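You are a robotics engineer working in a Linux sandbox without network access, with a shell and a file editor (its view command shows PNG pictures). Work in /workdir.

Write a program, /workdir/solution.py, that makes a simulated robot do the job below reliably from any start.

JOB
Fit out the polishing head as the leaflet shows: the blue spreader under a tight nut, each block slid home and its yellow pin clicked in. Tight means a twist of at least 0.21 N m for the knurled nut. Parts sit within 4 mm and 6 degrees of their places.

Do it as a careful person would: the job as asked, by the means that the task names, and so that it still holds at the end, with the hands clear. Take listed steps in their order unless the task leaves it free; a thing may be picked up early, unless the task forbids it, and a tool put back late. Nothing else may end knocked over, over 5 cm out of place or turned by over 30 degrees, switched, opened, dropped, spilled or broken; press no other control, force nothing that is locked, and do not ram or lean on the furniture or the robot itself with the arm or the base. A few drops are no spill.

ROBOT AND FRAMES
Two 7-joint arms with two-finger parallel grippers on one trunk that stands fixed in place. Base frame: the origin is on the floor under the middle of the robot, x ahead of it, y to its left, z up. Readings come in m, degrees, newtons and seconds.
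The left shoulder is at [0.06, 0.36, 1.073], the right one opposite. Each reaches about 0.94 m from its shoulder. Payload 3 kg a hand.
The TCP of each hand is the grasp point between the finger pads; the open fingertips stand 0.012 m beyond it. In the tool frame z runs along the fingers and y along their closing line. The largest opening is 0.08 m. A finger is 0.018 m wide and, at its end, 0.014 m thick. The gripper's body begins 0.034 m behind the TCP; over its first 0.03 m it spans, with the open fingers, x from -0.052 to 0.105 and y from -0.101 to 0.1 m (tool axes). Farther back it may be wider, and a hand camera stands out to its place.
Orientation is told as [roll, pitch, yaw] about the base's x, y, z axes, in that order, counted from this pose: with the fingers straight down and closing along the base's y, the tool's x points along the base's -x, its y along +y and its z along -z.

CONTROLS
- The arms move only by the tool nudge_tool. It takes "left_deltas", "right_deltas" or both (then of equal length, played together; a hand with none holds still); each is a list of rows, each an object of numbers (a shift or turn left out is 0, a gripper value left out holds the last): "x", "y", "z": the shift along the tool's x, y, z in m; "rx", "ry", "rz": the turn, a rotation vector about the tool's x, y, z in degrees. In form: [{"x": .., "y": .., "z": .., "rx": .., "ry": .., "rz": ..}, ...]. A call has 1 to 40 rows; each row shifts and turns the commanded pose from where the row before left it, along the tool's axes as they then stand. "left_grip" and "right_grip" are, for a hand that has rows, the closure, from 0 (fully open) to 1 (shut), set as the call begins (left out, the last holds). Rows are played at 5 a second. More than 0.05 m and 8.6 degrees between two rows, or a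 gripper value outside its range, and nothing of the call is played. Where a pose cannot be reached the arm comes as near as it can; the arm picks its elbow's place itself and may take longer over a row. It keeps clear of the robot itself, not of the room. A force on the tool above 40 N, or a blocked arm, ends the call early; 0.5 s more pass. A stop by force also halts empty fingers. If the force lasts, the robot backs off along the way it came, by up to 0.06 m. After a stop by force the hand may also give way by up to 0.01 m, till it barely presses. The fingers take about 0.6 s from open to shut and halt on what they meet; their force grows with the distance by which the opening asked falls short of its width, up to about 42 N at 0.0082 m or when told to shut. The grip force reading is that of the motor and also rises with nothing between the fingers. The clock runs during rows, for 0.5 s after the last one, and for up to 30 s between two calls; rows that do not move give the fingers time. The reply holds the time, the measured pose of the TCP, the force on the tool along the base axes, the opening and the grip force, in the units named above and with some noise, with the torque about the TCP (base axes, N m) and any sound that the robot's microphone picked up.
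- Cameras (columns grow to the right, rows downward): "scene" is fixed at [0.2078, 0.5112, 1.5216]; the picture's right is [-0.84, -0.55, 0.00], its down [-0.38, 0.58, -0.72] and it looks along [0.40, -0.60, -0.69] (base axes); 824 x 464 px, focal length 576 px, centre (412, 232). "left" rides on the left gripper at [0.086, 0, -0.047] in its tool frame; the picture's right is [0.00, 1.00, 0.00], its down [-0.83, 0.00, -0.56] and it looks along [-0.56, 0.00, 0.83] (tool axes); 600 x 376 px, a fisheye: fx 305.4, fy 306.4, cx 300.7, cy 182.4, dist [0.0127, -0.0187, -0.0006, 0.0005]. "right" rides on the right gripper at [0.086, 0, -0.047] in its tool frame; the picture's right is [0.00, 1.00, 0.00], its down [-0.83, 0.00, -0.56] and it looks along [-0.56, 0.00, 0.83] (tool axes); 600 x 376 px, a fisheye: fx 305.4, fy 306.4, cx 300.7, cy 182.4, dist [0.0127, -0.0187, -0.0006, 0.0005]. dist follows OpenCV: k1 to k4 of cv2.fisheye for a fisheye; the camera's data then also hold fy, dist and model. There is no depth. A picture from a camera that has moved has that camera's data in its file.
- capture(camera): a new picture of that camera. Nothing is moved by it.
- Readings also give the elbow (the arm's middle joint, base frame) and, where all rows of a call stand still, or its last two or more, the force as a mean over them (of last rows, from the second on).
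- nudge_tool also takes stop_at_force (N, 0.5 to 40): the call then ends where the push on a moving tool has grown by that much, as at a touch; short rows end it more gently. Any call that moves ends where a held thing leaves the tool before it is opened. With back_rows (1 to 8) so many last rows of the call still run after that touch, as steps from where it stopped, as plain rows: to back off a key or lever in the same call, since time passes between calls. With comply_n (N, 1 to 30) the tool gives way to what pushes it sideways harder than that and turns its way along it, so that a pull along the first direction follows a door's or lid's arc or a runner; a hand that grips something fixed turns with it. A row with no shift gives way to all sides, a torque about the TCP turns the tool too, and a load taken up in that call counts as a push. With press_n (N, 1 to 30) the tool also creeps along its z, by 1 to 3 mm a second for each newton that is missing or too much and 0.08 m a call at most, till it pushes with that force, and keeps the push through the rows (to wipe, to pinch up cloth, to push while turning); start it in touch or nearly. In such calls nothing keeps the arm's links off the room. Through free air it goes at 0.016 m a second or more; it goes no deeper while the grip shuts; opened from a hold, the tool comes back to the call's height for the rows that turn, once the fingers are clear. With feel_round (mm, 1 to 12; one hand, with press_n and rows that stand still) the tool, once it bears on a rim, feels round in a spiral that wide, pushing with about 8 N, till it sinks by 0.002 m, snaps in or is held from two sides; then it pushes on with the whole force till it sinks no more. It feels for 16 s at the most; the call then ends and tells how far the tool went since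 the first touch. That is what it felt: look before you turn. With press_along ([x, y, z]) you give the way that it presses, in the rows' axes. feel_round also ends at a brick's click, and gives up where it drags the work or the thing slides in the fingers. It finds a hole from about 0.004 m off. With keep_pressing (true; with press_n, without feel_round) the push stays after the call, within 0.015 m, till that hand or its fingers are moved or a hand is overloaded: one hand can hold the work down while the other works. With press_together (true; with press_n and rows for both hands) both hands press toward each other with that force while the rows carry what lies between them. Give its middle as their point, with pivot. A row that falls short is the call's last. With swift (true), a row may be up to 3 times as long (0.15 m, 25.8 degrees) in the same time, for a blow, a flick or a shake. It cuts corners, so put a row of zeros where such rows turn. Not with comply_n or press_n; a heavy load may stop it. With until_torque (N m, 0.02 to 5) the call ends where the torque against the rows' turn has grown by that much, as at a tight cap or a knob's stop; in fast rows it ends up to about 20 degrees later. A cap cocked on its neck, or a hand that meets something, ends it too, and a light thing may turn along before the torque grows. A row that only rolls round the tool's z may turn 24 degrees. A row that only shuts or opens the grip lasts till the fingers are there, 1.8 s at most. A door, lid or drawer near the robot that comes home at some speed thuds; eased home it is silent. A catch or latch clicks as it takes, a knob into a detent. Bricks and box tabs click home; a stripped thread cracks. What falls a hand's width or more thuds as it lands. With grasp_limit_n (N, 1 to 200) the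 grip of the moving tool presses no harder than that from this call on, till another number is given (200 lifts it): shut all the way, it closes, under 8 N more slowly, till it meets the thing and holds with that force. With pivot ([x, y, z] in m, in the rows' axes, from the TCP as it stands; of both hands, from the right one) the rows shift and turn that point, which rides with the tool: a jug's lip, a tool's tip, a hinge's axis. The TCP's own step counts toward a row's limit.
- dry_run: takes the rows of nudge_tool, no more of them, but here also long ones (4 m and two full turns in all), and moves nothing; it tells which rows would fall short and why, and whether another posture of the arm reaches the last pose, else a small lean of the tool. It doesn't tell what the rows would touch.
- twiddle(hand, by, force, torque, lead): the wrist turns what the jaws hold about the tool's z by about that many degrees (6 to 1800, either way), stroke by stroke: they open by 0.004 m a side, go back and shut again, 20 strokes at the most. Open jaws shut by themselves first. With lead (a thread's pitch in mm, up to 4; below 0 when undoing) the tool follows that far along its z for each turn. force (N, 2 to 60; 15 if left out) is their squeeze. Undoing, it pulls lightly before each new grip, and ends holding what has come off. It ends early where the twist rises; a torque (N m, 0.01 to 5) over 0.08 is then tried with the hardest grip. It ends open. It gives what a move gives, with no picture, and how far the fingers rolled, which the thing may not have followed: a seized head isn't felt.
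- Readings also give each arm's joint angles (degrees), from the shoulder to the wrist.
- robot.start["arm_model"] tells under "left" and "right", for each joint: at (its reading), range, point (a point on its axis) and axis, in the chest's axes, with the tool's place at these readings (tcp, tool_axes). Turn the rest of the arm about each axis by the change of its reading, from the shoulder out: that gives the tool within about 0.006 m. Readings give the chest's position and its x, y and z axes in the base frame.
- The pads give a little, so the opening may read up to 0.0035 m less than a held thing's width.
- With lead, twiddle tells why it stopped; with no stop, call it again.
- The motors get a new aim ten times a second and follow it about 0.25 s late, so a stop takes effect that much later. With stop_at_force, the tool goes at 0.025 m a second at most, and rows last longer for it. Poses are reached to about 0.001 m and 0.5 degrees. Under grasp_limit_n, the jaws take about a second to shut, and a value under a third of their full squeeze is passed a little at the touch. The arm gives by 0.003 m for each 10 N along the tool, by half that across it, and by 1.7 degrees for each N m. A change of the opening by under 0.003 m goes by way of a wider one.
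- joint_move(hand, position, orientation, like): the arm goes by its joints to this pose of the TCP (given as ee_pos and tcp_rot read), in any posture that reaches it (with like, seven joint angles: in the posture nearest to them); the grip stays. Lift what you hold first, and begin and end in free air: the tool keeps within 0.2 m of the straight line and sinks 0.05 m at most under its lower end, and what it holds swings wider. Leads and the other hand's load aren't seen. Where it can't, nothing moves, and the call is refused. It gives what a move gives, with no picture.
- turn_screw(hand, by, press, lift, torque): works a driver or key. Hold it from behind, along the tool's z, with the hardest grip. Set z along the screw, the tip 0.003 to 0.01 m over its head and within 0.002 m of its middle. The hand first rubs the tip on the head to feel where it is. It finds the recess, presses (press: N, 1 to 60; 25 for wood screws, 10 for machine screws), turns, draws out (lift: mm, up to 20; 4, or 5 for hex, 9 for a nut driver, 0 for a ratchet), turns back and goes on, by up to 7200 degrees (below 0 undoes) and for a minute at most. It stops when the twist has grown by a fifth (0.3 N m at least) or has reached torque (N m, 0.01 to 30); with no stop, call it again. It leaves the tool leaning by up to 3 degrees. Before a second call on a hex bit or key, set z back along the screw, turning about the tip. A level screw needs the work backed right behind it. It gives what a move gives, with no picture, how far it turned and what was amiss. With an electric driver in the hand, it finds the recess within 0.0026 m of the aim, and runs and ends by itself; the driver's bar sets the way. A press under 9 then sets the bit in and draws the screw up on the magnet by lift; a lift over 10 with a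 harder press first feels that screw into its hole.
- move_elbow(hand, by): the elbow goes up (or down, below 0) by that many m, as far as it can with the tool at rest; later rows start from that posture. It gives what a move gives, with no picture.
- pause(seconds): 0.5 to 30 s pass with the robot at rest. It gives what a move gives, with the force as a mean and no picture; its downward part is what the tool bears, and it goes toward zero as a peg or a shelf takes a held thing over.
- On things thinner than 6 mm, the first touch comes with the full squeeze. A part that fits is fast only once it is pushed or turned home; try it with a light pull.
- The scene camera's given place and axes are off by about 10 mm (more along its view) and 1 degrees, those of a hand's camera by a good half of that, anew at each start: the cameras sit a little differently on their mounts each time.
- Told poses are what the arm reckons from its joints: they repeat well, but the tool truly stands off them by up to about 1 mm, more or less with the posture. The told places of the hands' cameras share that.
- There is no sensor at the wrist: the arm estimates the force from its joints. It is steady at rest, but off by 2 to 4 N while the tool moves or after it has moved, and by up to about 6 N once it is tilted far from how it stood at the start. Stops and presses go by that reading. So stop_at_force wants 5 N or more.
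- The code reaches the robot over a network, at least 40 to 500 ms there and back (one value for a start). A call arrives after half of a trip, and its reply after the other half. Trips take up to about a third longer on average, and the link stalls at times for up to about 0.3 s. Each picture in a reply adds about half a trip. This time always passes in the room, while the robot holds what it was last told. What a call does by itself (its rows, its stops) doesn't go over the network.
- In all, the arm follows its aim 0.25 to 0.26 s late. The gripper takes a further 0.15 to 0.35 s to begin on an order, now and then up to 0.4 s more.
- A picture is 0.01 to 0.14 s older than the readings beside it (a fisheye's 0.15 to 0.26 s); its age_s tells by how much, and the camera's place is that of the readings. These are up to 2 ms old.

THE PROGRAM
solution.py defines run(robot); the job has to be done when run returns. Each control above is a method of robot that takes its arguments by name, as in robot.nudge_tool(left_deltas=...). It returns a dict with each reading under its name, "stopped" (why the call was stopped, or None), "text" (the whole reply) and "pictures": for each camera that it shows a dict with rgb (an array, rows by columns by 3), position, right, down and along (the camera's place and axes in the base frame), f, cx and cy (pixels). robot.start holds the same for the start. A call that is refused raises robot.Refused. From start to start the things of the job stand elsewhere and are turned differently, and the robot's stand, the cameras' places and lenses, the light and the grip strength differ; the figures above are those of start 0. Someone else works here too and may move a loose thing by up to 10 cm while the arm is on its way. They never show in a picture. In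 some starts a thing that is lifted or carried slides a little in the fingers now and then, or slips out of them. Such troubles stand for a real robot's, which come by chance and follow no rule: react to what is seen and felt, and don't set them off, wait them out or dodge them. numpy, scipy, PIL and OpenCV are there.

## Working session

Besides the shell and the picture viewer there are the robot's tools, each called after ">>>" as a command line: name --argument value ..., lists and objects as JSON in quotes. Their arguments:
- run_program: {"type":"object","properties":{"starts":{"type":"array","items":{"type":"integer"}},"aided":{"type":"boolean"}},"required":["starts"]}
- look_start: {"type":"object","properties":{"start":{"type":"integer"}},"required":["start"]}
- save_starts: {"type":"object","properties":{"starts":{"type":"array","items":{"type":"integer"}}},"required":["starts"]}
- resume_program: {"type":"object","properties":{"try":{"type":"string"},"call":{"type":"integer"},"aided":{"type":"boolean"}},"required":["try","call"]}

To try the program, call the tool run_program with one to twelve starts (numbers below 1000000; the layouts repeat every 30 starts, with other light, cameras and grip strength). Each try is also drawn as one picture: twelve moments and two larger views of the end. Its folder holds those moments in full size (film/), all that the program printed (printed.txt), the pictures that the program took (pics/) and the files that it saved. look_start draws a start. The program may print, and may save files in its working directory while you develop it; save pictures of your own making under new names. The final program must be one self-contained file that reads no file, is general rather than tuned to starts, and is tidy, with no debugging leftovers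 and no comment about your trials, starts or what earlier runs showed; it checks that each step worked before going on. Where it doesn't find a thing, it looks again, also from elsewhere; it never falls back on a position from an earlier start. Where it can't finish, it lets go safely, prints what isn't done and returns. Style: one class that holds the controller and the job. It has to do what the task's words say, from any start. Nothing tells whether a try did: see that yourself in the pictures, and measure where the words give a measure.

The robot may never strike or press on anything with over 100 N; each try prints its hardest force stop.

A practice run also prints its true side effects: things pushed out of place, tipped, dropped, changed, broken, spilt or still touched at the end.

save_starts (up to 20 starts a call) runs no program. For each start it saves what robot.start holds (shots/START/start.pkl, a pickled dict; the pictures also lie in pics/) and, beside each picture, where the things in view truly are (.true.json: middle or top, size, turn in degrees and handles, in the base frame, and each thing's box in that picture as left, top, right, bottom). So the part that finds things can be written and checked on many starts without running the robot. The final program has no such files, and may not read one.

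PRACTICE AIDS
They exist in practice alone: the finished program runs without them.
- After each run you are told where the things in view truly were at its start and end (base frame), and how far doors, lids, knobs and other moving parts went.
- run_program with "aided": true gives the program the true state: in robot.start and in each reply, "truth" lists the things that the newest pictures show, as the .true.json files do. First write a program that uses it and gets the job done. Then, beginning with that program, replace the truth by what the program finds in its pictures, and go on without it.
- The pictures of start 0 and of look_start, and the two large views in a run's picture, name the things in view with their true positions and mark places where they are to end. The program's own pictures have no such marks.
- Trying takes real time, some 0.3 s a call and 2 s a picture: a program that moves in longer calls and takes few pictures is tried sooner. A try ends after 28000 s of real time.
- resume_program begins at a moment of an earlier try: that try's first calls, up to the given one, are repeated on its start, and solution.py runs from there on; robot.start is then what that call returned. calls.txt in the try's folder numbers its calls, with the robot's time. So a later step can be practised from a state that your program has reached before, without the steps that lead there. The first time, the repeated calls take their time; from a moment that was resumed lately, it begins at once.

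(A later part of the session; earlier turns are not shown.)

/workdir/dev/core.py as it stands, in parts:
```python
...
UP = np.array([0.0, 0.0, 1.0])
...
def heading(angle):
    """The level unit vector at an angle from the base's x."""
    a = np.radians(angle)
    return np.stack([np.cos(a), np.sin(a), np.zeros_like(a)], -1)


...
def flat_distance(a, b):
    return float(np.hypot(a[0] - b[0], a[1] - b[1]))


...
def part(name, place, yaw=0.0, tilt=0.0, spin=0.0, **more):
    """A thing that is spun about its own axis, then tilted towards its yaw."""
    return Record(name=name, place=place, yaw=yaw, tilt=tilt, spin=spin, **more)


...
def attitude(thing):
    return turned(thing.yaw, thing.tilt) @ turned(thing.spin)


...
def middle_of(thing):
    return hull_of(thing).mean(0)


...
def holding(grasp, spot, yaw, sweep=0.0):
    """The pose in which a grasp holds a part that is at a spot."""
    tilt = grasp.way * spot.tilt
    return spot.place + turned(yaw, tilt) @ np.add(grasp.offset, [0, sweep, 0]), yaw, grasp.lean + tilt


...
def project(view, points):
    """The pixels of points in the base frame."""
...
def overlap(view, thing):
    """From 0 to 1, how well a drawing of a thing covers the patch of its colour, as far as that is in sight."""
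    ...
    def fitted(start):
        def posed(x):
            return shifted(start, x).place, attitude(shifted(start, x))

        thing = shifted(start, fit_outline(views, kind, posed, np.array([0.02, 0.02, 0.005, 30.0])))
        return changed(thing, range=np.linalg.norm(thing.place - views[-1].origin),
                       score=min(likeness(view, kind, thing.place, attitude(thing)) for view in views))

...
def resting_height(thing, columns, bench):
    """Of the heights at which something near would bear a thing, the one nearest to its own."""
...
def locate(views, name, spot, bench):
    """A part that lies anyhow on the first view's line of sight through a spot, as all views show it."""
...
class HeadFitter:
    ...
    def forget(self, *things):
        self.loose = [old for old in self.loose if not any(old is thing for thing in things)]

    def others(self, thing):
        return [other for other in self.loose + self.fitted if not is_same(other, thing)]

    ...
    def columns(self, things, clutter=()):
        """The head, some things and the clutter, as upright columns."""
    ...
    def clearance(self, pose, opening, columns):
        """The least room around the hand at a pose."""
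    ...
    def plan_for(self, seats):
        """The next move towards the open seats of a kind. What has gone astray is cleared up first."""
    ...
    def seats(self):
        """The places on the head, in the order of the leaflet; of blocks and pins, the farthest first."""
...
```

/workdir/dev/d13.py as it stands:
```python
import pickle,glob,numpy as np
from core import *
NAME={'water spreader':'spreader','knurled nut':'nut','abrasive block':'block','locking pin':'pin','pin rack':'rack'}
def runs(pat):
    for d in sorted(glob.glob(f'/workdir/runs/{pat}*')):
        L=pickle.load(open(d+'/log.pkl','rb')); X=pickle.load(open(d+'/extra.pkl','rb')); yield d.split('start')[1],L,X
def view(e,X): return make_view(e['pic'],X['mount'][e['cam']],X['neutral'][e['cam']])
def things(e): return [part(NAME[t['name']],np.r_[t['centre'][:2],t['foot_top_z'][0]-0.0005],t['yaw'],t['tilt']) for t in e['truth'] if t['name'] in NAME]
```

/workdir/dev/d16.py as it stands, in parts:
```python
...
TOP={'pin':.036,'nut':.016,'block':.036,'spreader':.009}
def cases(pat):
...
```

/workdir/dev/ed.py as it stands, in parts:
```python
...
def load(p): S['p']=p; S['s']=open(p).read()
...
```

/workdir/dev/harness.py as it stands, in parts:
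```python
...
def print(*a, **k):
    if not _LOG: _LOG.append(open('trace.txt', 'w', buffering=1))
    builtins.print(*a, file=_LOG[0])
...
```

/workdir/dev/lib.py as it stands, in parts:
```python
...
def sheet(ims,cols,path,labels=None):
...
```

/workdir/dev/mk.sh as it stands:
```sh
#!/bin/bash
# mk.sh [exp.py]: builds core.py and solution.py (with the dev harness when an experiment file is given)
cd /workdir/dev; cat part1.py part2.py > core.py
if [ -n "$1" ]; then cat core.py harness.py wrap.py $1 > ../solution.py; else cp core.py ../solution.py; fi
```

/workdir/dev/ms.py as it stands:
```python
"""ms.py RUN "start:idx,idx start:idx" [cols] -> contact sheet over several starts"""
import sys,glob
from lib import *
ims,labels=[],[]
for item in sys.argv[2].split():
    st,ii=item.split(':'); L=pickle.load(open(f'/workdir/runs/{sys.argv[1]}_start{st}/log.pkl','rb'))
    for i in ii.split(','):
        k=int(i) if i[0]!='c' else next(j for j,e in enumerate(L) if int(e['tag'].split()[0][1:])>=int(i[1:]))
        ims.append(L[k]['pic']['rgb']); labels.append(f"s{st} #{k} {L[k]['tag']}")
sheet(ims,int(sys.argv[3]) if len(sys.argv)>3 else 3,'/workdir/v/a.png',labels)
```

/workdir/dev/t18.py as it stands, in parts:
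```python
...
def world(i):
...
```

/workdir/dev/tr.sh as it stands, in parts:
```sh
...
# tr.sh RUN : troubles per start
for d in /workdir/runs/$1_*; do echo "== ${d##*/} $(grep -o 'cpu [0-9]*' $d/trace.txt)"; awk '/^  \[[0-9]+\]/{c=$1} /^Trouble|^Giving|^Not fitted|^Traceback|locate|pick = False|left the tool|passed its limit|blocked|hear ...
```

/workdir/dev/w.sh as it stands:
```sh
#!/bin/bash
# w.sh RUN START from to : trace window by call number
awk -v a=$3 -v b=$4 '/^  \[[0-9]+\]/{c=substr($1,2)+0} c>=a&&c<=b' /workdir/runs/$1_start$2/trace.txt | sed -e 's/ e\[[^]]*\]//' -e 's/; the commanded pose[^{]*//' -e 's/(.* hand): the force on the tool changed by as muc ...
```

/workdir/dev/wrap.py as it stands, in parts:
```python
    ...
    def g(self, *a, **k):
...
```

```bash
cd /workdir/dev; for s in 244 246 247 248 250 257; do echo "== $s $(grep -o 'cpu [0-9]*' ../runs/025_start$s/trace.txt)"; awk '/^  \[[0-9]+\]/{c=$1} /^> pick <pin/{p=1} p&&/^Trouble|^Not fitted|locate|^> pick|^> secure|pick = False|is_seated =/{print c,substr($0,1,200)}' ../runs/025_start$s/trace.txt | sed -E 's/off\[[^]]*\] //; s/w0.016 //; s/yaws [-0-9>]* //; s/turnNone way0 //; s/sw-?0.000 //; s/final=//; s/([0-9]\.[0-9]{3})[0-9]/\1/g' | cut -c1-135; done
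```

```text
== 244 cpu 70
[150] > pick <pin@[ 0.714 -0.195   0.728] y0 t0 right lean35 cost78 seat [ 0.862 -0.008  0.750] t0.0 True>
[168] Trouble: INJECTED drop of pin
[215] > pick <pin@[ 0.703 -0.156  0.728] y0 t0 right lean35 cost167 seat [ 0.862 -0.008  0.750] t0.0 True>
[222] Trouble: the fingers met something on their way down to the pin
[269] > pick <pin@[ 0.703 -0.156  0.728] y0 t0 right lean35 cost195 seat [ 0.862 -0.008  0.750] t0.0 True>
[276] Trouble: the fingers met something on their way down to the pin
[323] > pick <pin@[ 0.703 -0.156  0.728] y0 t0 right lean35 cost226 seat [ 0.862 -0.008  0.750] t0.0 True>
[330] Trouble: the fingers met something on their way down to the pin
[377] > pick <pin@[ 0.703 -0.156  0.728] y0 t0 right lean35 cost257 seat [ 0.862 -0.008  0.750] t0.0 True>
[384] Trouble: the fingers met something on their way down to the pin
[431] > pick <pin@[ 0.703 -0.156  0.728] y0 t0 right lean35 cost287 seat [ 0.862 -0.008  0.750] t0.0 True>
[438] Trouble: the fingers met something on their way down to the pin
[485] > pick <pin@[ 0.703 -0.156  0.728] y0 t0 right lean35 cost317 seat [ 0.862 -0.008  0.750] t0.0 True>
[492] Trouble: the fingers met something on their way down to the pin
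[539] > pick <pin@[ 0.703 -0.156  0.728] y0 t0 right lean35 cost346 seat [ 0.862 -0.008  0.750] t0.0 True>
[546] Trouble: the fingers met something on their way down to the pin
[593] > pick <pin@[ 0.703 -0.156  0.728] y0 t0 right lean35 cost375 seat [ 0.862 -0.008  0.750] t0.0 True>
[600] Trouble: the fingers met something on their way down to the pin
[647] > pick <pin@[ 0.703 -0.156  0.728] y0 t0 right lean35 cost406 seat [ 0.862 -0.008  0.750] t0.0 True>
[654] Trouble: the fingers met something on their way down to the pin
[701] > pick <pin@[ 0.703 -0.156  0.728] y0 t0 right lean35 cost436 seat [ 0.862 -0.008  0.750] t0.0 True>
[708] Trouble: the fingers met something on their way down to the pin
[755] > pick <pin@[ 0.703 -0.156  0.728] y0 t0 right lean35 cost468 seat [ 0.862 -0.008  0.750] t0.0 True>
[762] Trouble: the fingers met something on their way down to the pin
[764] Trouble: the pin could not be fitted
[766] Not fitted: 1 x spreader, 1 x nut, 4 x pin
== 246 cpu 274
[147] > pick <pin@[ 0.523  -0.207  0.728] y0 t0 right lean0 cost5 seat [ 0.761  -0.108   0.750] t0.0 True>
[163] Trouble: INJECTED drop of pin
[177]     locate <pin@[ 0.641 -0.196  0.794] y497.8 t135 s0.50>
[189]     locate <pin@[ 0.641 -0.173  0.771] y205.4 t90 s0.42>
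[228] > pick <pin@[ 0.523 -0.247  0.728] y0 t0 right lean0 cost8 seat [ 0.761  -0.108   0.750] t0.0 True>
[246] Trouble: INJECTED drop of pin
[260]     locate <pin@[ 0.550 -0.183  0.755] y0.0 t180 s0.75>
[269]     locate <pin@[ 0.645 -0.202  0.771] y493.7 t90 s0.58>
[269] > pick <pin@[ 0.550 -0.183  0.755] y0 t180 right lean-180 turn0 way1 cost8 seat [0.514 0.025 0.755] t180 False>
[272] < pick = False
[284]     locate <pin@[ 0.549 -0.184  0.755] y0.0 t180 s0.82>
[293]     locate <pin@[ 0.619 -0.162  0.771] y280.1 t90 s0.45>
[305]     locate <pin@[ 0.641 -0.173   0.771] y206.3 t90 s0.44>
[344] > pick <pin@[ 0.549 -0.184  0.755] y0 t180 right lean-180 turn0 way1 cost11 seat [0.514 0.025 0.755] t180 False>
[384]     locate <pin@[ 0.639 -0.207  0.771] y122.9 t90 s0.60>
[395]     locate <pin@[0.521 0.031 0.755] y0.0 t180 s0.70>
[395] > pick <pin@[ 0.639 -0.207  0.771] y123 t90 left lean-80 turn0 way1 cost86 seat [ 0.496 -0.074  0.727] t90 False>
[398] < pick = False
[412]     locate <pin@[ 0.644 -0.203  0.771] y491.4 t90 s0.58>
[412] > pick <pin@[0.521 0.031 0.755] y0 t180 left lean-140 turn0 way1 cost27 seat [0.503 0.013 0.741] t115 False>
[448]     locate <pin@[0.495  0.007 0.727] y39.1 t90 s0.85>
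[448] > pick <pin@[ 0.644 -0.203  0.771] y491 t90 left lean85 turn180 way-1 cost108 seat [0.576 0.105 0.727] t90 False>
[453] Trouble: the fingers met something on their way down to the pin
[455] > pick <pin@[0.495  0.007 0.727] y39 t90 right lean-50 turn0 way1 cost40 seat [ 0.628 -0.108  0.750] t0.0 True>
[482] < is_seated = True
[482] > pick <pin@[ 0.643 -0.203  0.771] y495 t90 right lean90 turn180 way-1 cost65 seat [0.496 0.025 0.727] t90 False>
[485] < pick = False
[485] > pick <pin@[ 0.644 -0.203  0.771] y491 t90 right lean85 turn180 way-1 cost108 seat [0.496 0.025 0.727] t90 False>
[490] Trouble: the fingers met something on their way down to the pin
[492] > pick <pin@[ 0.645 -0.202  0.771] y497 t90 right lean-85 turn0 way1 cost78 seat [0.496 0.025 0.727] t90 False>
[495] < pick = False
[507]     locate <pin@[ 0.644 -0.203  0.771] y491.8 t90 s0.56>
[507] > pick <pin@[ 0.644 -0.203  0.771] y492 t90 right lean-80 turn0 way1 cost112 seat [0.496 0.025 0.727] t90 False>
[510] < pick = False
[522]     locate <pin@[ 0.644 -0.203  0.771] y492.4 t90 s0.57>
[522] > pick <pin@[ 0.644 -0.203  0.771] y492 t90 right lean-80 turn0 way1 cost105 seat [0.496 0.025 0.727] t90 False>
[525] < pick = False
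[537]     locate <pin@[ 0.644 -0.204  0.771] y490.9 t90 s0.56>
[537] > pick <pin@[ 0.644 -0.204  0.771] y491 t90 right lean-80 turn0 way1 cost108 seat [0.496 0.025 0.727] t90 False>
[540] < pick = False
[552]     locate <pin@[ 0.644 -0.204  0.771] y490.4 t90 s0.56>
[552] > pick <pin@[ 0.644 -0.204  0.771] y490 t90 right lean-80 turn0 way1 cost112 seat [0.496 0.025 0.727] t90 False>
[555] < pick = False
[567]     locate <pin@[ 0.645 -0.203  0.771] y492.5 t90 s0.57>
[567] > pick <pin@[ 0.645 -0.203  0.771] y492 t90 right lean-80 turn0 way1 cost108 seat [0.496 0.025 0.727] t90 False>
[570] < pick = False
[582]     locate <pin@[ 0.644 -0.204  0.771] y490.9 t90 s0.57>
[582] > pick <pin@[ 0.644 -0.204  0.771] y491 t90 right lean-80 turn0 way1 cost109 seat [0.496 0.025 0.727] t90 False>
[585] < pick = False
[597]     locate <pin@[ 0.645 -0.203  0.771] y492.2 t90 s0.57>
[597] > pick <pin@[ 0.645 -0.203  0.771] y492 t90 right lean-80 turn0 way1 cost108 seat [0.496 0.025 0.727] t90 False>
[600] < pick = False
[612]     locate <pin@[ 0.644 -0.203  0.771] y491.3 t90 s0.56>
[612] > pick <pin@[ 0.644 -0.203  0.771] y491 t90 right lean-80 turn0 way1 cost112 seat [0.496 0.025 0.727] t90 False>
[615] < pick = False
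[627]     locate <pin@[ 0.644 -0.204  0.771] y490.2 t90 s0.57>
[627] > pick <pin@[ 0.644 -0.204  0.771] y490 t90 right lean-80 turn0 way1 cost109 seat [0.496 0.025 0.727] t90 False>
[630] < pick = False
[630] Trouble: the pin could not be fitted
[632] Not fitted: 1 x spreader, 1 x nut, 3 x pin
== 247 cpu 115
[138] > pick <pin@[ 0.616 -0.350  0.728] y0 t0 right lean0 cost8 seat [ 0.811 -0.158  0.750] t0.0 True>
[154] Trouble: INJECTED drop of pin
[201] > pick <pin@[ 0.602 -0.312  0.728] y0 t0 right lean0 cost11 seat [ 0.811 -0.158  0.750] t0.0 True>
[219] Trouble: INJECTED drop of pin
[236]     locate <pin@[ 0.641 -0.286  0.727] y74.2 t90 s0.85>
[275] > pick <pin@[ 0.589 -0.275  0.728] y0 t0 right lean0 cost11 seat [ 0.811 -0.158  0.750] t0.0 True>
[293] Trouble: INJECTED drop of pin
[307]     locate <pin@[ 0.783  -0.257  0.777] y531.0 t90 s0.60>
[349] > pick <pin@[ 0.783  -0.257  0.777] y531 t90 right lean75 turn180 way-1 cost54 seat [ 0.567 -0.065  0.727] t90 False>
[354] < pick = False
[399] > pick <pin@[ 0.782 -0.251  0.777] y540 t90 right lean95 turn180 way-1 cost98 seat [ 0.567 -0.065  0.727] t90 False>
[406] Trouble: the fingers met something on their way down to the pin
[453] > pick <pin@[ 0.782 -0.249  0.777] y546 t90 right lean-90 turn0 way1 cost103 seat [ 0.567 -0.065  0.727] t90 False>
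[458] < pick = False
[503] > pick <pin@[ 0.785 -0.265  0.777] y516 t90 right lean90 turn180 way-1 cost31 seat [ 0.567 -0.065  0.727] t90 False>
[539]     locate <pin@[ 0.600 -0.065  0.755] y0.0 t180 s0.73>
[581] > pick <pin@[ 0.600 -0.065  0.755] y0 t180 left lean-130 turn0 way1 cost29 seat [ 0.569 -0.065  0.741] t115 False>
[617]     locate <pin@[ 0.559 -0.061  0.727] y355.6 t90 s0.85>
[659] > pick <pin@[ 0.559 -0.061  0.727] y356 t90 right lean-45 turn0 way1 cost41 seat [ 0.679  -0.158  0.750] t0.0 True>
[685] < is_seated = True
[730] > pick <pin@[ 0.577 -0.236  0.728] y0 t0 right lean0 cost11 seat [ 0.811 -0.158  0.750] t0.0 True>
[757] < is_seated = True
[802] Trouble: no pin could be found and brought to its place
[804] Not fitted: 1 x spreader, 1 x nut, 2 x pin
== 248 cpu 51
[145] > pick <pin@[ 0.533  -0.149  0.729 ] y0 t0 right lean0 cost5 seat [ 0.761 -0.059  0.751 ] t0.0 True>
[161] Trouble: INJECTED drop of pin
[175]     locate <pin@[ 0.57   -0.134  0.72  ] y0.0 t0 s0.89>
[175] > pick <pin@[ 0.57   -0.134  0.72  ] y0 t0 right lean0 cost8 seat [ 0.761 -0.059  0.751 ] t0.0 True>
[198] < is_seated = True
[198] > pick <pin@[ 0.537 -0.189  0.729 ] y0 t0 right lean0 cost3 seat [ 0.760 -0.192  0.751 ] t0.0 True>
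[214] Trouble: INJECTED drop of pin
[237]     locate <pin@[ 0.831 -0.165  0.728 ] y288.6 t90 s0.86>
[237] > pick <pin@[ 0.544 -0.230  0.729 ] y0 t0 right lean0 cost3 seat [ 0.760 -0.192  0.751 ] t0.0 True>
[253] Trouble: INJECTED drop of pin
[300] > pick <pin@[ 0.551 -0.269  0.729 ] y0 t0 right lean0 cost5 seat [ 0.760 -0.192  0.751 ] t0.0 True>
[326] < is_seated = True
[371] Trouble: no pin could be found and brought to its place
[373] Not fitted: 1 x spreader, 1 x nut, 2 x pin
== 250 cpu 71
[142] > pick <pin@[ 0.483 -0.105  0.728] y0 t0 left lean0 cost2 seat [ 0.712 -0.008   0.750] t0.0 True>
[158] Trouble: INJECTED drop of pin
[174]     locate <pin@[ 0.514 -0.032  0.727] y468.3 t90 s0.86>
[174] > pick <pin@[ 0.514 -0.032  0.727] y468 t90 right lean0 turn90 way0 w0.036 cost27 seat [0.447 0.085 0.727] t90 False>
[210]     locate <pin@[0.446 0.079 0.727] y365.0 t90 s0.86>
[210] > pick <pin@[0.446 0.079 0.727] y365 t90 left lean-40 turn0 way1 cost45 seat [ 0.712 -0.008   0.750] t0.0 True>
[233] < is_seated = True
[233] > pick <pin@[ 0.479 -0.066  0.728] y0 t0 right lean0 cost5 seat [ 0.712 -0.141   0.750] t0.0 True>
[251] Trouble: INJECTED drop of pin
[265]     locate <pin@[ 0.571 -0.249  0.727] y68.9 t90 s0.86>
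[265] > pick <pin@[ 0.571 -0.249  0.727] y69 t90 right lean-90 turn0 way1 cost5 seat [0.447 0.085 0.727] t90 False>
[272] Trouble: the pin is not between the fingers
[274] > pick <pin@[ 0.570 -0.249  0.727] y69 t90 right lean95 turn180 way-1 sw0.028 cost32 seat [0.447 0.085 0.727] t90 False>
[315]     locate <pin@[0.443 0.087 0.727] y355.9 t90 s0.86>
[315] > pick <pin@[0.443 0.087 0.727] y356 t90 right lean-45 turn0 way1 cost43 seat [ 0.712 -0.141   0.750] t0.0 True>
[340] < is_seated = True
[340] > pick <pin@[ 0.486 -0.146  0.728] y0 t0 right lean0 cost2 seat [ 0.579 -0.008   0.750] t0.0 True>
[356] Trouble: INJECTED drop of pin
[407]     locate <pin@[ 0.590 -0.153  0.755] y0.0 t180 s0.52>
[412] > pick <pin@[ 0.489 -0.186  0.728] y0 t0 right lean0 cost5 seat [ 0.579 -0.008   0.750] t0.0 True>
[437] < is_seated = True
[486]     locate <pin@[ 0.589 -0.153  0.755] y0.0 t180 s0.50>
[491] Trouble: no pin could be found and brought to its place
[493] Not fitted: 1 x spreader, 1 x nut, 1 x pin
== 257 cpu 59
[145] > pick <pin@[ 0.411 -0.062  0.728] y0 t0 right lean0 cost4 seat [0.660 0.042 0.750] t0.0 True>
[159] Trouble: the right arm was stopped: stopped in row 15 (right hand): the arm was blocked; the commanded pose is now the measured o
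[183]     locate <pin@[ 0.411  -0.062  0.728] y0.0 t0 s0.93>
[183] > pick <pin@[ 0.411  -0.062  0.728] y0 t0 right lean0 cost4 seat [0.660 0.042 0.750] t0.0 True>
[199] Trouble: INJECTED drop of pin
[217]     locate <pin@[0.566 0.253 0.727] y348.0 t90 s0.89>
[217] > pick <pin@[ 0.422 -0.182   0.728] y0 t0 right lean5 cost12 seat [0.660 0.042 0.750] t0.0 True>
[235] Trouble: INJECTED drop of pin
[249]     locate <pin@[ 0.458 -0.191  0.727] y255.5 t90 s0.89>
[249] > pick <pin@[ 0.458 -0.191  0.727] y256 t90 right lean10 turn90 way0 w0.036 cost27 seat [0.476 0.175 0.727] t90 False>
[285]     locate <pin@[0.475 0.176 0.727] y356.1 t90 s0.88>
[285] > pick <pin@[0.475 0.176 0.727] y356 t90 right lean-60 turn0 way1 cost46 seat [0.528  0.041 0.750] t0.0 True>
[310] < is_seated = True
[310] > pick <pin@[ 0.417 -0.143  0.728] y0 t0 right lean5 cost9 seat [0.660 0.042 0.750] t0.0 True>
[334] < is_seated = True
[334] > pick <pin@[ 0.414 -0.102  0.728] y0 t0 right lean5 cost7 seat [ 0.661 -0.090  0.750] t0.0 True>
[357] < is_seated = True
[357] Trouble: no pin could be found and brought to its place
[359] Not fitted: 1 x spreader, 1 x nut, 1 x pin
```

```bash
cd /workdir/dev; ./w.sh 025 244 215 223 170; python3 ms.py 025 "244:c219,c222 257:c213,c216 246:c170,c173,c176,c484,c494" 3
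```

```text
  [215] pic#46 left
> pick <pin@[ 0.7033 -0.1567  0.7283] y0 t0 right lean35 off[0.   0.   0.04] turnNone way0 sw0.000 w0.016 cost167 yaws -100>225 seat [ 0.8622 -0.0082  0.7503] t0.0 final=
  [216] l {8} t362.5 [0.6693 0.1335 0.9186] [0.5 20.2 -20.1] F[-0.7 -0.9 -1.5] Tz-0.22 w0.0799 q[3 42 23 80 -15 82 9]  
  [217] joint l {} t365.3 [0.3597 0.6203 1.0528] [-0.2 -0.1 40.9] F[-0.7 0.0 -3.6] Tz-0.15 w0.0799 q[-40 -25 -1 147 0 58 0]  
  [218] r {20 grip: 0.65} t369.8 [0.7028 -0.1565 0.8186] [-0.2 35.1 -100.0] F[-0.2 -1.9 0.4] Tz0.12 w0.0279 q[2 40 13 104 49 33 70]  
  [219] pause r {seconds: 0.5} t370.9 [0.7029 -0.1563 0.819] [-0.1 35.1 -100.0] F[0.1 -2.1 -0.3] Tz0.13 w0.0279 q[2 40 13 104 49 33 70]  
  [220] pic#47 right
    measure <pin@[ 0.7032 -0.1568  0.7283] y0.0 t0 s1.00>
  [221] r {2} t372.3 [0.7031 -0.1563 0.8041] [-0.1 35.1 -100.0] F[0.9 -1.5 0.4] Tz0.21 w0.0279 q[2 42 13 103 50 32 69]  
  [222] r {8 stop_at_force: 7.0} t374.4 [0.7039 -0.1576 0.7762] [0.0 35.1 -100.0] F[-0.4 0.0 -0.1] Tz0.06 w0.0279 q[2 46 14 101 50 30 67] STOP:row 8 force
! pick: RuntimeError('the fingers met something on their way down to the pin')
Trouble: the fingers met something on their way down to the pin
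> recover <pin@[ 0.7033 -0.1567  0.7283] y0 t0 right lean35 off[0.   0.   0.04] turnNone way0 sw0.000 w0.016 cost167 yaws -100>225 seat [ 0.8622 -0.0082  0.7503] t0.0 fin
  [223] r {2 grip: 0.551} t375.6 [0.7038 -0.1579 0.7774] [0.2 35.1 -99.9] F[-1.8 -0.7 2.7] Tz-0.03 w0.0354 q[2 46 14 102 50 30 66]  
```

View /workdir/v/a.png

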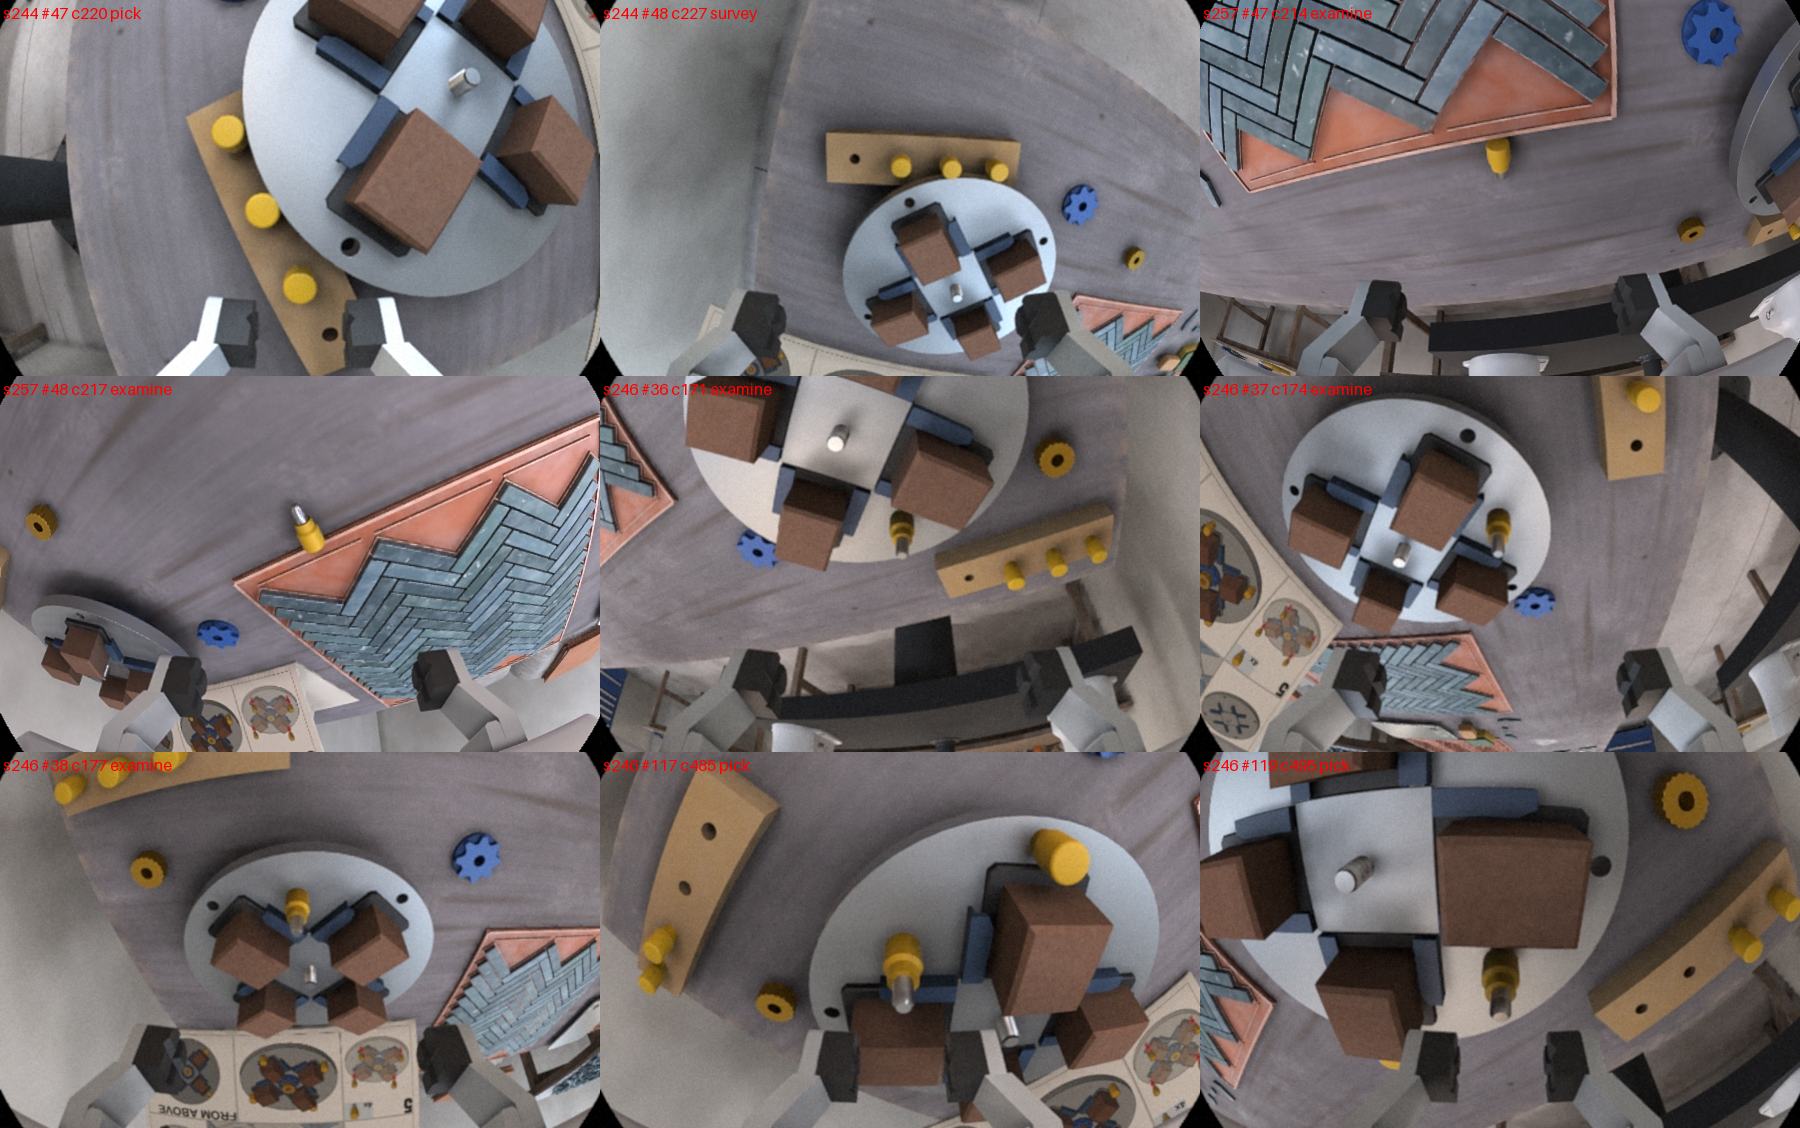

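```bash
cd /workdir/dev; cat t18.py; cat t45.py | head -40; python3 - <<'E'
import pickle,glob,numpy as np
h=pickle.load(open('/workdir/dev/heads.pkl','rb')); print(type(h), list(h.items())[:2] if isinstance(h,dict) else h[:2])
E
```

```text
import pickle,lib,time,sys
from core import *
NAME={'water spreader':'spreader','knurled nut':'nut','abrasive block':'block','locking pin':'pin','pin rack':'rack'}
H=pickle.load(open('heads.pkl','rb'))
def world(i):
    class R: start=lib.start(i)
    f=HeadFitter(R); f.head=np.array([*H[i][:2],0.764]); f.slot_yaw=45.; f.state=dict(f.state)
    for t in lib.truth(i):
        if t['name'] in NAME and not any(flat_distance(t['centre'],o.place)<0.003 for o in f.loose):
            f.loose.append(part(NAME[t['name']],np.r_[t['centre'][:2],t['foot_top_z'][0]],t['yaw'],score=1,range=.2))
    pins=[t for t in f.loose if t.name=='pin']
    if not any(t.name=='rack' for t in f.loose): f.loose.append(part('rack',np.mean([p.place for p in pins],0)-0.009*UP,pins[0].yaw))
    for a in range(15):
        for b in range(15): f.clutter.add((int((f.head[0]+0.014)/.006)+(a if b<2 else 0),int((f.head[1]+0.161)/.006)+3*b*(b>1)))
    f.firm_ground=[t.place[:2] for t in f.loose]+[f.head[:2]]
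    return f
def show(f,p):
    pose=holding(p,changed(p.seat,place=p.seat.entry[0]),p.place_yaw); seat=p.seat
    return f"{seat.name[0]}{p.hand[0].upper()}{int(p.lean) if p.lean else ''}"+('L' if p.width==.042 else '')+('x' if p.offset[0] else '')+('S' if p.sweep else '')+('h' if p.offset[2]-fingertip_depth(p.lean)>KINDS[seat.name].holds[0][1]+.001 else '')+(f'd{wrap(p.place_yaw-seat.yaw,180):.0f}' if seat.name=='pin' and abs(wrap(p.place_yaw-seat.yaw,180))>6 else '')+(f'({p.cost:.0f},s{1000*f.slack(p.hand,*pose):.0f})' if p.cost>55 else '')
def do(f,seat,out):
    for _ in range(3):
        p=f.plan_for([seat]); f.forget(p.thing)
        for h in HANDS: f.state[h+'_ee_pos']=f.head if h==p.hand else f.arm[h].rest
        s=show(f,p)
        if p.seat.final: out.append(s); f.fitted.append(seat); return
        out.append(s+'>'); f.loose.append(part(seat.name,p.seat.place,p.seat.yaw,p.seat.tilt))
    out.append('LOOP')
if __name__=='__main__':
  for i in eval(sys.argv[1]):
    f=world(i); out=[]; t0=time.time()
    for seat in f.seats():
        try: do(f,seat,out)
        except RuntimeError as e:
            out.append(f'**{seat.name}**')
            f.fitted.append(seat); f.forget(next((t for t in f.loose if t.name==seat.name),None))
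    print(i,' '.join(out),f'{time.time()-t0:.0f}s',flush=True)
from d16 import *
import sys,core
def rim(view,top):
    hole=find_hole(view,top,0.0052,0.003)
    c=top if hole is None else hole
    px=project(view,c+np.arange(0.0075,0.0126,0.0005)[:,None,None]*heading(np.arange(0,360,10.)))
    g=np.log(sample(view.grey,px)+8)
    return (hole is not None), np.quantile(np.ptp(g,axis=0),0.75)
for run in sys.argv[1:]:
  for label,name,spot,t,V,f in cases(run):
    if name!='nut': continue
    th=locate(V,name,spot,f.bench); c=np.array(t['centre'])
    e=th.place+attitude(th)[:,2]*TOP[name]/2-c
    top=th.place+attitude(th)[:,2]*0.008+0.008*UP
    print(f"{run} {label} t{t['tilt']} z{c[2]:.3f} -> err {np.round(1000*e,1)} tilt {th.tilt:.0f} yaw {th.yaw%360:.0f}/{t['yaw']:.0f} s{th.score:.2f}",[('%d %.2f'%rim(v,top)) for v in V],flush=True)
<class 'dict'> [(0, (0.745, -0.175, 0.74)), (1, (0.795, -0.125, 0.74))]
```

```bash
cd /workdir/dev; ./mk.sh; cat > t47.py <<'E'
"""synthetic layouts: head of i, loose parts of j, rack of k (jittered)"""
from t18 import *
W=[world(i) for i in range(30)]
rel=lambda i,t:(t.place-W[i].head)
racks=np.array([[*rel(i,t)[:2],t.yaw] for i in range(30) for t in W[i].loose if t.name=='rack'])
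if sys.argv[1]=='racks':
    for i,r in enumerate(racks):
        pins=[flat_distance(t.place,W[i].head) for t in W[i].loose if t.name=='pin']
        print(i,np.round(W[i].head[:2],3),np.round(r,3),'nearest pin %.0f'%(1000*min(pins)), 'nearest other %.0f'%(1000*min(flat_distance(t.place,W[i].head) for t in W[i].loose if t.name not in('pin','rack'))))
    sys.exit()
rng=np.random.default_rng(int(sys.argv[1]))
for n in range(int(sys.argv[2])):
    i,j=rng.integers(30,size=2); f=world(i)
    while True:
        k=rng.integers(30); r=racks[k]+rng.normal(0,[.012,.02,8]); c=np.r_[f.head[:2]+r[:2],.72]
        pins=[part('pin',c+d*heading(r[2])+.009*UP,r[2]) for d in(-.06,-.02,.02,.06)]
        if min(flat_distance(p.place,f.head) for p in pins)>0.110 and c[0]>0.25: break
    rack=part('rack',c,r[2])
    f.loose=pins+[rack]; seats=f.seats(); f.fitted=seats[:6]; out=[]
    for s in seats[6:]:
        try:
            p=f.plan_for([s]); pose=holding(p,p.thing,p.pick_yaw)
            room=f.clearance(pose,p.width+.012,f.columns(f.others(p.thing)))
            out.append(f"{p.hand[0]}{p.lean}/{1000*room:.1f}"+('!!' if room<-0.0005 else '')); f.forget(p.thing)
        except RuntimeError: out.append('**')
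        f.fitted.append(s)
    if any('!!' in o or '**' in o for o in out): print(i,np.round(f.head[:2],3),np.round(r,3),'pins',[round(1000*flat_distance(p.place,f.head)) for p in pins],*out,flush=True)
E
python3 t47.py racks | awk '{print}' | sort -k9 | cut -c1-100; (timeout 500 python3 t47.py 1 60 > /tmp/a1 &  timeout 500 python3 t47.py 2 60 > /tmp/a2; wait); cat /tmp/a1 /tmp/a2
```

```text
13 [ 0.795 -0.025] [ -0.121  -0.085 -71.   ] nearest pin 144 nearest other 156
8 [ 0.695 -0.125] [ -0.153  -0.084 -80.   ] nearest pin 165 nearest other 141
6 [ 0.695 -0.175] [ -0.171  -0.093 -88.   ] nearest pin 176 nearest other 151
2 [ 0.695 -0.025] [ -0.175  -0.064 -64.   ] nearest pin 185 nearest other 133
17 [ 0.595 -0.025] [ -0.178  -0.098 -85.   ] nearest pin 188 nearest other 134
22 [ 0.645 -0.075] [ -0.198  -0.102 -86.   ] nearest pin 206 nearest other 128
19 [ 0.795 -0.125] [ -0.205  -0.093 -92.   ] nearest pin 206 nearest other 190
4 [ 0.795 -0.075] [-9.8e-02 -6.3e-02 -7.5e+01] nearest pin 112 nearest other 158
24 [ 0.695 -0.125] [-1.09e-01 -3.40e-02 -8.00e+01] nearest pin 114 nearest other 135
25 [ 0.795 -0.125] [-1.43e-01 -6.50e-02 -1.12e+02] nearest pin 120 nearest other 167
12 [ 0.745 -0.025] [-1.21e-01 -2.40e-02 -7.00e+01] nearest pin 122 nearest other 150
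9 [ 0.795 -0.125] [-1.26e-01 -7.80e-02 -8.30e+01] nearest pin 134 nearest other 131
18 [ 0.695 -0.075] [-1.42e-01 -7.00e-02 -9.70e+01] nearest pin 135 nearest other 153
27 [ 0.795 -0.125] [-1.33e-01 -7.30e-02 -8.00e+01] nearest pin 145 nearest other 154
3 [ 0.795 -0.225] [-1.56e-01 -9.30e-02 -9.70e+01] nearest pin 152 nearest other 140
7 [ 0.745 -0.225] [-1.49e-01 -6.90e-02 -7.10e+01] nearest pin 163 nearest other 140
10 [ 0.645 -0.075] [-1.6e-01 -5.2e-02 -8.5e+01] nearest pin 165 nearest other 191
1 [ 0.795 -0.125] [-1.57e-01 -7.80e-02 -8.00e+01] nearest pin 169 nearest other 189
23 [ 0.795 -0.075] [-1.78e-01 -8.50e-02 -9.60e+01] nearest pin 174 nearest other 202
16 [ 0.795 -0.225] [-1.8e-01  1.7e-02 -8.4e+01] nearest pin 178 nearest other 120
20 [ 0.795 -0.025] [-1.81e-01 -6.30e-02 -8.80e+01] nearest pin 183 nearest other 133
5 [ 0.795 -0.075] [-1.77e-01 -7.20e-02 -7.70e+01] nearest pin 189 nearest other 180
15 [ 0.445 -0.075] [-2.0e-01 -5.9e-02 -1.0e+02] nearest pin 190 nearest other 134
0 [ 0.745 -0.175] [-1.98e-01 -7.00e-02 -9.80e+01] nearest pin 190 nearest other 161
29 [ 0.795 -0.025] [-1.93e-01 -9.40e-02 -9.50e+01] nearest pin 191 nearest other 136
14 [ 0.695 -0.125] [-2.03e-01 -7.80e-02 -9.80e+01] nearest pin 195 nearest other 143
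21 [ 0.795 -0.125] [-2.03e-01 -8.30e-02 -9.70e+01] nearest pin 197 nearest other 146
28 [ 0.695 -0.125] [-1.96e-01 -7.60e-02 -8.80e+01] nearest pin 199 nearest other 134
26 [ 0.795 -0.125] [-2.04e-01 -6.30e-02 -8.90e+01] nearest pin 205 nearest other 127
11 [ 0.795 -0.175] [-2.04e-01 -7.70e-02 -8.20e+01] nearest pin 213 nearest other 152
15 [ 0.445 -0.075] [-1.0900e-01 -3.8000e-02 -6.8809e+01] pins [132, 118, 116, 128] l0/6.5 r5/1.5 ** **
```

```bash
cd /workdir/dev; cat d16.py; cat > t48.py <<'E'
from d16 import *
import sys
for run in sys.argv[1:]:
  for label,name,spot,t,V,f in cases(run):
    th=locate(V,name,spot,f.bench); c=np.array(t['centre'])
    e=th.place+attitude(th)[:,2]*TOP[name]/2-c
    print(f"{run} {label} {name} t{t['tilt']} c{np.round(c,3)} spot err {np.round(1000*(spot-c))} -> err {np.round(1000*e,1)} tilt {th.tilt:.0f} s{th.score:.2f}",flush=True)
E
python3 t48.py 025 2>&1 | head -40
```

```text
from d13 import *
import re
TOP={'pin':.036,'nut':.016,'block':.036,'spreader':.009}
def cases(pat):
    for d in sorted(glob.glob(f'/workdir/runs/{pat}*')):
        L=pickle.load(open(d+'/log.pkl','rb')); X=pickle.load(open(d+'/extra.pkl','rb'))
        lines=open(d+'/trace.txt').read().split('\n'); last=None
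        for n,l in enumerate(lines):
            m=re.search(r'pic#(\d+)',l)
            if m and 'examine' not in L[int(m[1])]['tag']: last=int(m[1])
            if l.startswith('> examine'):
                name=l.split()[2]; spot=np.array(l[l.index('[')+1:l.index(']')].split(),float); pics=[last]
                for l2 in lines[n+1:]:
                    m=re.search(r'pic#(\d+)',l2)
                    if m: pics.append(int(m[1]))
                    if 'locate' in l2 or l2.startswith('!'): break
                if len(pics)<3: continue
                T={}
                for i in pics:
                    for t in L[i]['truth']:
                        if t['name'] in NAME: T[(t['name'],*np.round(t['centre'],2))]=t
                cand=[t for t in T.values() if NAME[t['name']]==name]
                if not cand: continue
                t=min(cand,key=lambda t:np.linalg.norm(np.array(t['centre'])-spot))
                known=[part(NAME[u['name']],np.r_[u['centre'][:2],u['foot_top_z'][0]-0.0005],u['yaw']) for u in T.values() if u is not t and u['tilt']<10]
                f=HeadFitter.__new__(HeadFitter); f.head=X['head']; f.slot_yaw=X['slot_yaw']; f.bench=f.head[2]-DISC_HEIGHT
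                cols=f.columns(known)
                yield f"{d.split('start')[1]}.{pics[-1]}",name,spot,t,[changed(view(L[i],X),blockers=cols) for i in pics],f
025 246.38 pin t180 c[ 0.624 -0.182  0.782] spot err [-1.  1. -7.] -> err [ -1.7   0.8 -10.7] tilt 90 s0.46
025 246.42 pin t180 c[ 0.624 -0.182  0.782] spot err [-2.  1. -7.] -> err [  0.8   0.9 -10.7] tilt 90 s0.42
025 246.59 pin t180 c[ 0.551 -0.184  0.738] spot err [ 0. -2. -5.] -> err [-0.4  0.4 -0.7] tilt 180 s0.75
025 246.62 pin t180 c[ 0.624 -0.182  0.782] spot err [-2. -0. -7.] -> err [  9.   -8.  -10.7] tilt 90 s0.58
025 246.67 pin t180 c[ 0.551 -0.184  0.738] spot err [-1. -1. -5.] -> err [-1.  -0.1 -0.7] tilt 180 s0.82
025 246.70 pin t180 c[ 0.624 -0.182  0.782] spot err [-3.  0. -7.] -> err [  1.    0.8 -10.7] tilt 90 s0.43
025 246.74 pin t180 c[ 0.624 -0.182  0.782] spot err [-2.  1. -7.] -> err [  1.    1.  -10.7] tilt 90 s0.44
025 246.93 pin t180 c[ 0.624 -0.182  0.782] spot err [-2.  3. -7.] -> err [  5.9 -10.  -10.7] tilt 90 s0.60
025 246.96 pin t180 c[0.521 0.031 0.738] spot err [-3.  1. -5.] -> err [ 0.2  0.1 -0.7] tilt 180 s0.70
025 246.101 pin t180 c[ 0.624 -0.182  0.782] spot err [-1. -1. -7.] -> err [ -1.6   2.1 -10.7] tilt 90 s0.52
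025 246.110 pin t90 c[0.511 0.019 0.728] spot err [3. 5. 5.] -> err [-2.   0.  -0.7] tilt 90 s0.85
025 246.123 pin t180 c[ 0.624 -0.182  0.782] spot err [-1. -1. -7.] -> err [  8.8  -7.9 -10.7] tilt 90 s0.56
025 246.128 pin t180 c[ 0.624 -0.182  0.782] spot err [-1. -1. -7.] -> err [  8.7  -8.  -10.7] tilt 90 s0.57
025 246.133 pin t180 c[ 0.624 -0.182  0.782] spot err [-1. -1. -7.] -> err [  8.7  -8.5 -10.7] tilt 90 s0.56
025 246.138 pin t180 c[ 0.624 -0.182  0.782] spot err [-1. -1. -7.] -> err [  8.7  -8.4 -10.7] tilt 90 s0.56
025 246.143 pin t180 c[ 0.624 -0.182  0.782] spot err [-1. -1. -7.] -> err [  9.1  -8.2 -10.7] tilt 90 s0.57
025 246.148 pin t180 c[ 0.624 -0.182  0.782] spot err [-1. -1. -7.] -> err [  8.8  -8.5 -10.7] tilt 90 s0.57
025 246.153 pin t180 c[ 0.624 -0.182  0.782] spot err [-1. -1. -7.] -> err [  8.9  -8.3 -10.7] tilt 90 s0.57
025 246.158 pin t180 c[ 0.624 -0.182  0.782] spot err [-1. -1. -7.] -> err [  8.9  -8.3 -10.7] tilt 90 s0.56
025 246.163 pin t180 c[ 0.624 -0.182  0.782] spot err [-1. -1. -7.] -> err [  8.7  -8.7 -10.7] tilt 90 s0.57
025 247.53 pin t90 c[ 0.645 -0.271  0.728] spot err [0. 5. 5.] -> err [ 1.7  1.5 -0.5] tilt 90 s0.85
025 247.70 pin t180 c[ 0.753 -0.251  0.787] spot err [ 0. -1. -8.] -> err [12.2 -3.3 -9.9] tilt 90 s0.59
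025 247.129 pin t180 c[ 0.598 -0.066  0.738] spot err [-3. -0. -5.] -> err [ 2.1  0.1 -0.5] tilt 180 s0.73
025 247.149 pin t90 c[ 0.578 -0.064  0.728] spot err [ 7. -1.  5.] -> err [-0.6  0.8 -0.5] tilt 90 s0.86
025 248.39 pin t0 c[ 0.57  -0.133  0.738] spot err [ 2. -0. -4.] -> err [ 0.  -1.1  0. ] tilt 0 s0.89
025 248.54 pin t90 c[ 0.837 -0.181  0.728] spot err [-2. -6.  6.] -> err [ 0.2 -1.1  0. ] tilt 90 s0.86
025 250.37 pin t90 c[ 0.508 -0.015  0.728] spot err [-3.  6.  5.] -> err [ 0.6 -0.2 -0.5] tilt 90 s0.86
025 250.46 pin t90 c[0.466 0.081 0.728] spot err [6. 1. 5.] -> err [-1.6 -0.2 -0.5] tilt 90 s0.86
025 250.58 pin t90 c[ 0.577 -0.232  0.728] spot err [2. 9. 5.] -> err [ 0.6 -0.4 -0.5] tilt 90 s0.86
025 250.69 pin t90 c[0.463 0.085 0.728] spot err [6. 1. 5.] -> err [-1.2  1.5 -0.5] tilt 90 s0.86
025 250.91 pin t90 c[ 0.596 -0.148  0.728] spot err [-22. -11.  19.] -> err [-5.8 -5.9  9.5] tilt 180 s0.52
025 250.111 pin t90 c[ 0.596 -0.148  0.728] spot err [-23. -11.  19.] -> err [-6.5 -5.1  9.5] tilt 180 s0.50
025 257.40 pin t0 c[ 0.411 -0.063  0.747] spot err [1. 2. 6.] -> err [-0.   0.9 -0.5] tilt 0 s0.94
025 257.48 pin t83 c[0.585 0.249 0.728] spot err [ 4. -4.  5.] -> err [-0.5  0.3 -0.4] tilt 90 s0.89
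025 257.55 pin t90 c[ 0.454 -0.21   0.728] spot err [-2. -5.  5.] -> err [-0.   0.8 -0.4] tilt 90 s0.89
025 257.64 pin t90 c[0.496 0.175 0.728] spot err [5. 0. 5.] -> err [-2.4  0.6 -0.4] tilt 90 s0.88
```

```bash
cd /workdir/dev; cat > t49.py <<'E'
from d16 import *
import core,sys
ims=[];labs=[]
for label,name,spot,t,V,f in cases('025'):
    if label not in('246.38','247.70','246.59'): continue
    c=np.array(t['centre']); true=part('pin',c+0.018*UP,0,180)
    print(label,'true overlap',[round(overlap(v,true),2) for v in V])
    m=core.measure
    def mm(views,g,free_height=False):
        r=m(views,g,free_height)
        if free_height: print('  ',g.tilt,np.round(1000*(middle_of(g)-middle_of(true))),np.round(1000*(middle_of(r)-middle_of(true))),[round(overlap(v,r),2) for v in views],round(1000*(r.place[2]-resting_height(r,views[0].blockers,f.bench)),1))
        return r
    core.measure=mm; locate(V,name,spot,f.bench); core.measure=m
    for v in V:
        u,w=np.int32(project(v,c)); 
        for im in (v.rgb,np.dstack([np.uint8(255*v.masks['yellow'])]*3)):
            p=np.pad(im,((40,40),(40,40),(0,0)))[w:w+80,u:u+80]; ims.append(cv2.resize(p,(160,160))); labs.append(label)
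import lib; lib.sheet(ims,8,'/workdir/v/a.png',labs)
E
python3 t49.py
```

```text
246.38 true overlap [0.59, 0.62, 0.61, 0.77]
   0 [-1.  1. -6.] [  0.  -0. -16.] [0.42, 0.58, 0.51, 0.59] -12.7
   45 [-1.  1. -6.] [ 3. -0.  2.] [0.22, 0.68, 0.3, 0.37] -6.5
   45 [-1.  1. -6.] [  4.  -1. -10.] [0.27, 0.53, 0.48, 0.78] -18.8
   90 [-1.  1. -6.] [ 4.  0. -7.] [0.21, 0.47, 0.4, 0.53] -1.2
   90 [-1.  1. -6.] [-4.  3. -6.] [0.21, 0.44, 0.4, 0.45] -0.7
   135 [-1.  1. -6.] [  2.   0. -10.] [0.18, 0.44, 0.38, 0.49] -10.9
   135 [-1.  1. -6.] [ 2.  0. -1.] [0.27, 0.43, 0.49, 0.64] -2.4
   180 [-1.  1. -6.] [  0.   0. -11.] [0.6, 0.37, 0.36, 0.4] -10.3
246.59 true overlap [0.58, 0.86, 0.68, 0.76]
   0 [ 0. -1. -8.] [-0.  1. -4.] [0.36, 0.76, 0.6, 0.64] -13.7
   45 [ 0. -1. -8.] [-3. -1. -6.] [0.34, 0.76, 0.51, 0.64] -14.5
   45 [ 0. -1. -8.] [ -7.  -1. -15.] [0.36, 0.84, 0.39, 0.58] -23.6
   90 [ 0. -1. -8.] [-3. -1. -7.] [0.33, 0.72, 0.5, 0.62] -1.7
   90 [ 0. -1. -8.] [-6. -2. -6.] [0.33, 0.81, 0.58, 0.69] -0.3
   135 [ 0. -1. -8.] [-3.  3. -2.] [0.27, 0.59, 0.44, 0.63] -2.9
   135 [ 0. -1. -8.] [-3. -0. -9.] [0.31, 0.46, 0.38, 0.46] -10.4
   180 [ 0. -1. -8.] [-0.  0.  2.] [0.57, 0.82, 0.69, 0.76] 2.6
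247.70 true overlap [0.67, 0.7, 0.65, 0.63]
   0 [ 1. -1. -5.] [ 1. -0. -2.] [0.59, 0.54, 0.53, 0.41] -0.0
   45 [ 1. -1. -5.] [ 4. -2. -4.] [0.51, 0.66, 0.51, 0.33] -7.6
   45 [ 1. -1. -5.] [  7.  -2. -11.] [0.66, 0.64, 0.57, 0.34] -15.2
   90 [ 1. -1. -5.] [ 4. -2. -6.] [0.47, 0.63, 0.55, 0.32] -1.0
   90 [ 1. -1. -5.] [ 7. -3. -5.] [0.53, 0.64, 0.64, 0.3] -0.3
   135 [ 1. -1. -5.] [  4.  -1. -10.] [0.43, 0.61, 0.41, 0.27] -6.2
   135 [ 1. -1. -5.] [  1.   4. -12.] [0.31, 0.31, 0.47, 0.19] -8.0
   180 [ 1. -1. -5.] [  1.  -0. -12.] [0.37, 0.42, 0.36, 0.63] -6.0
```

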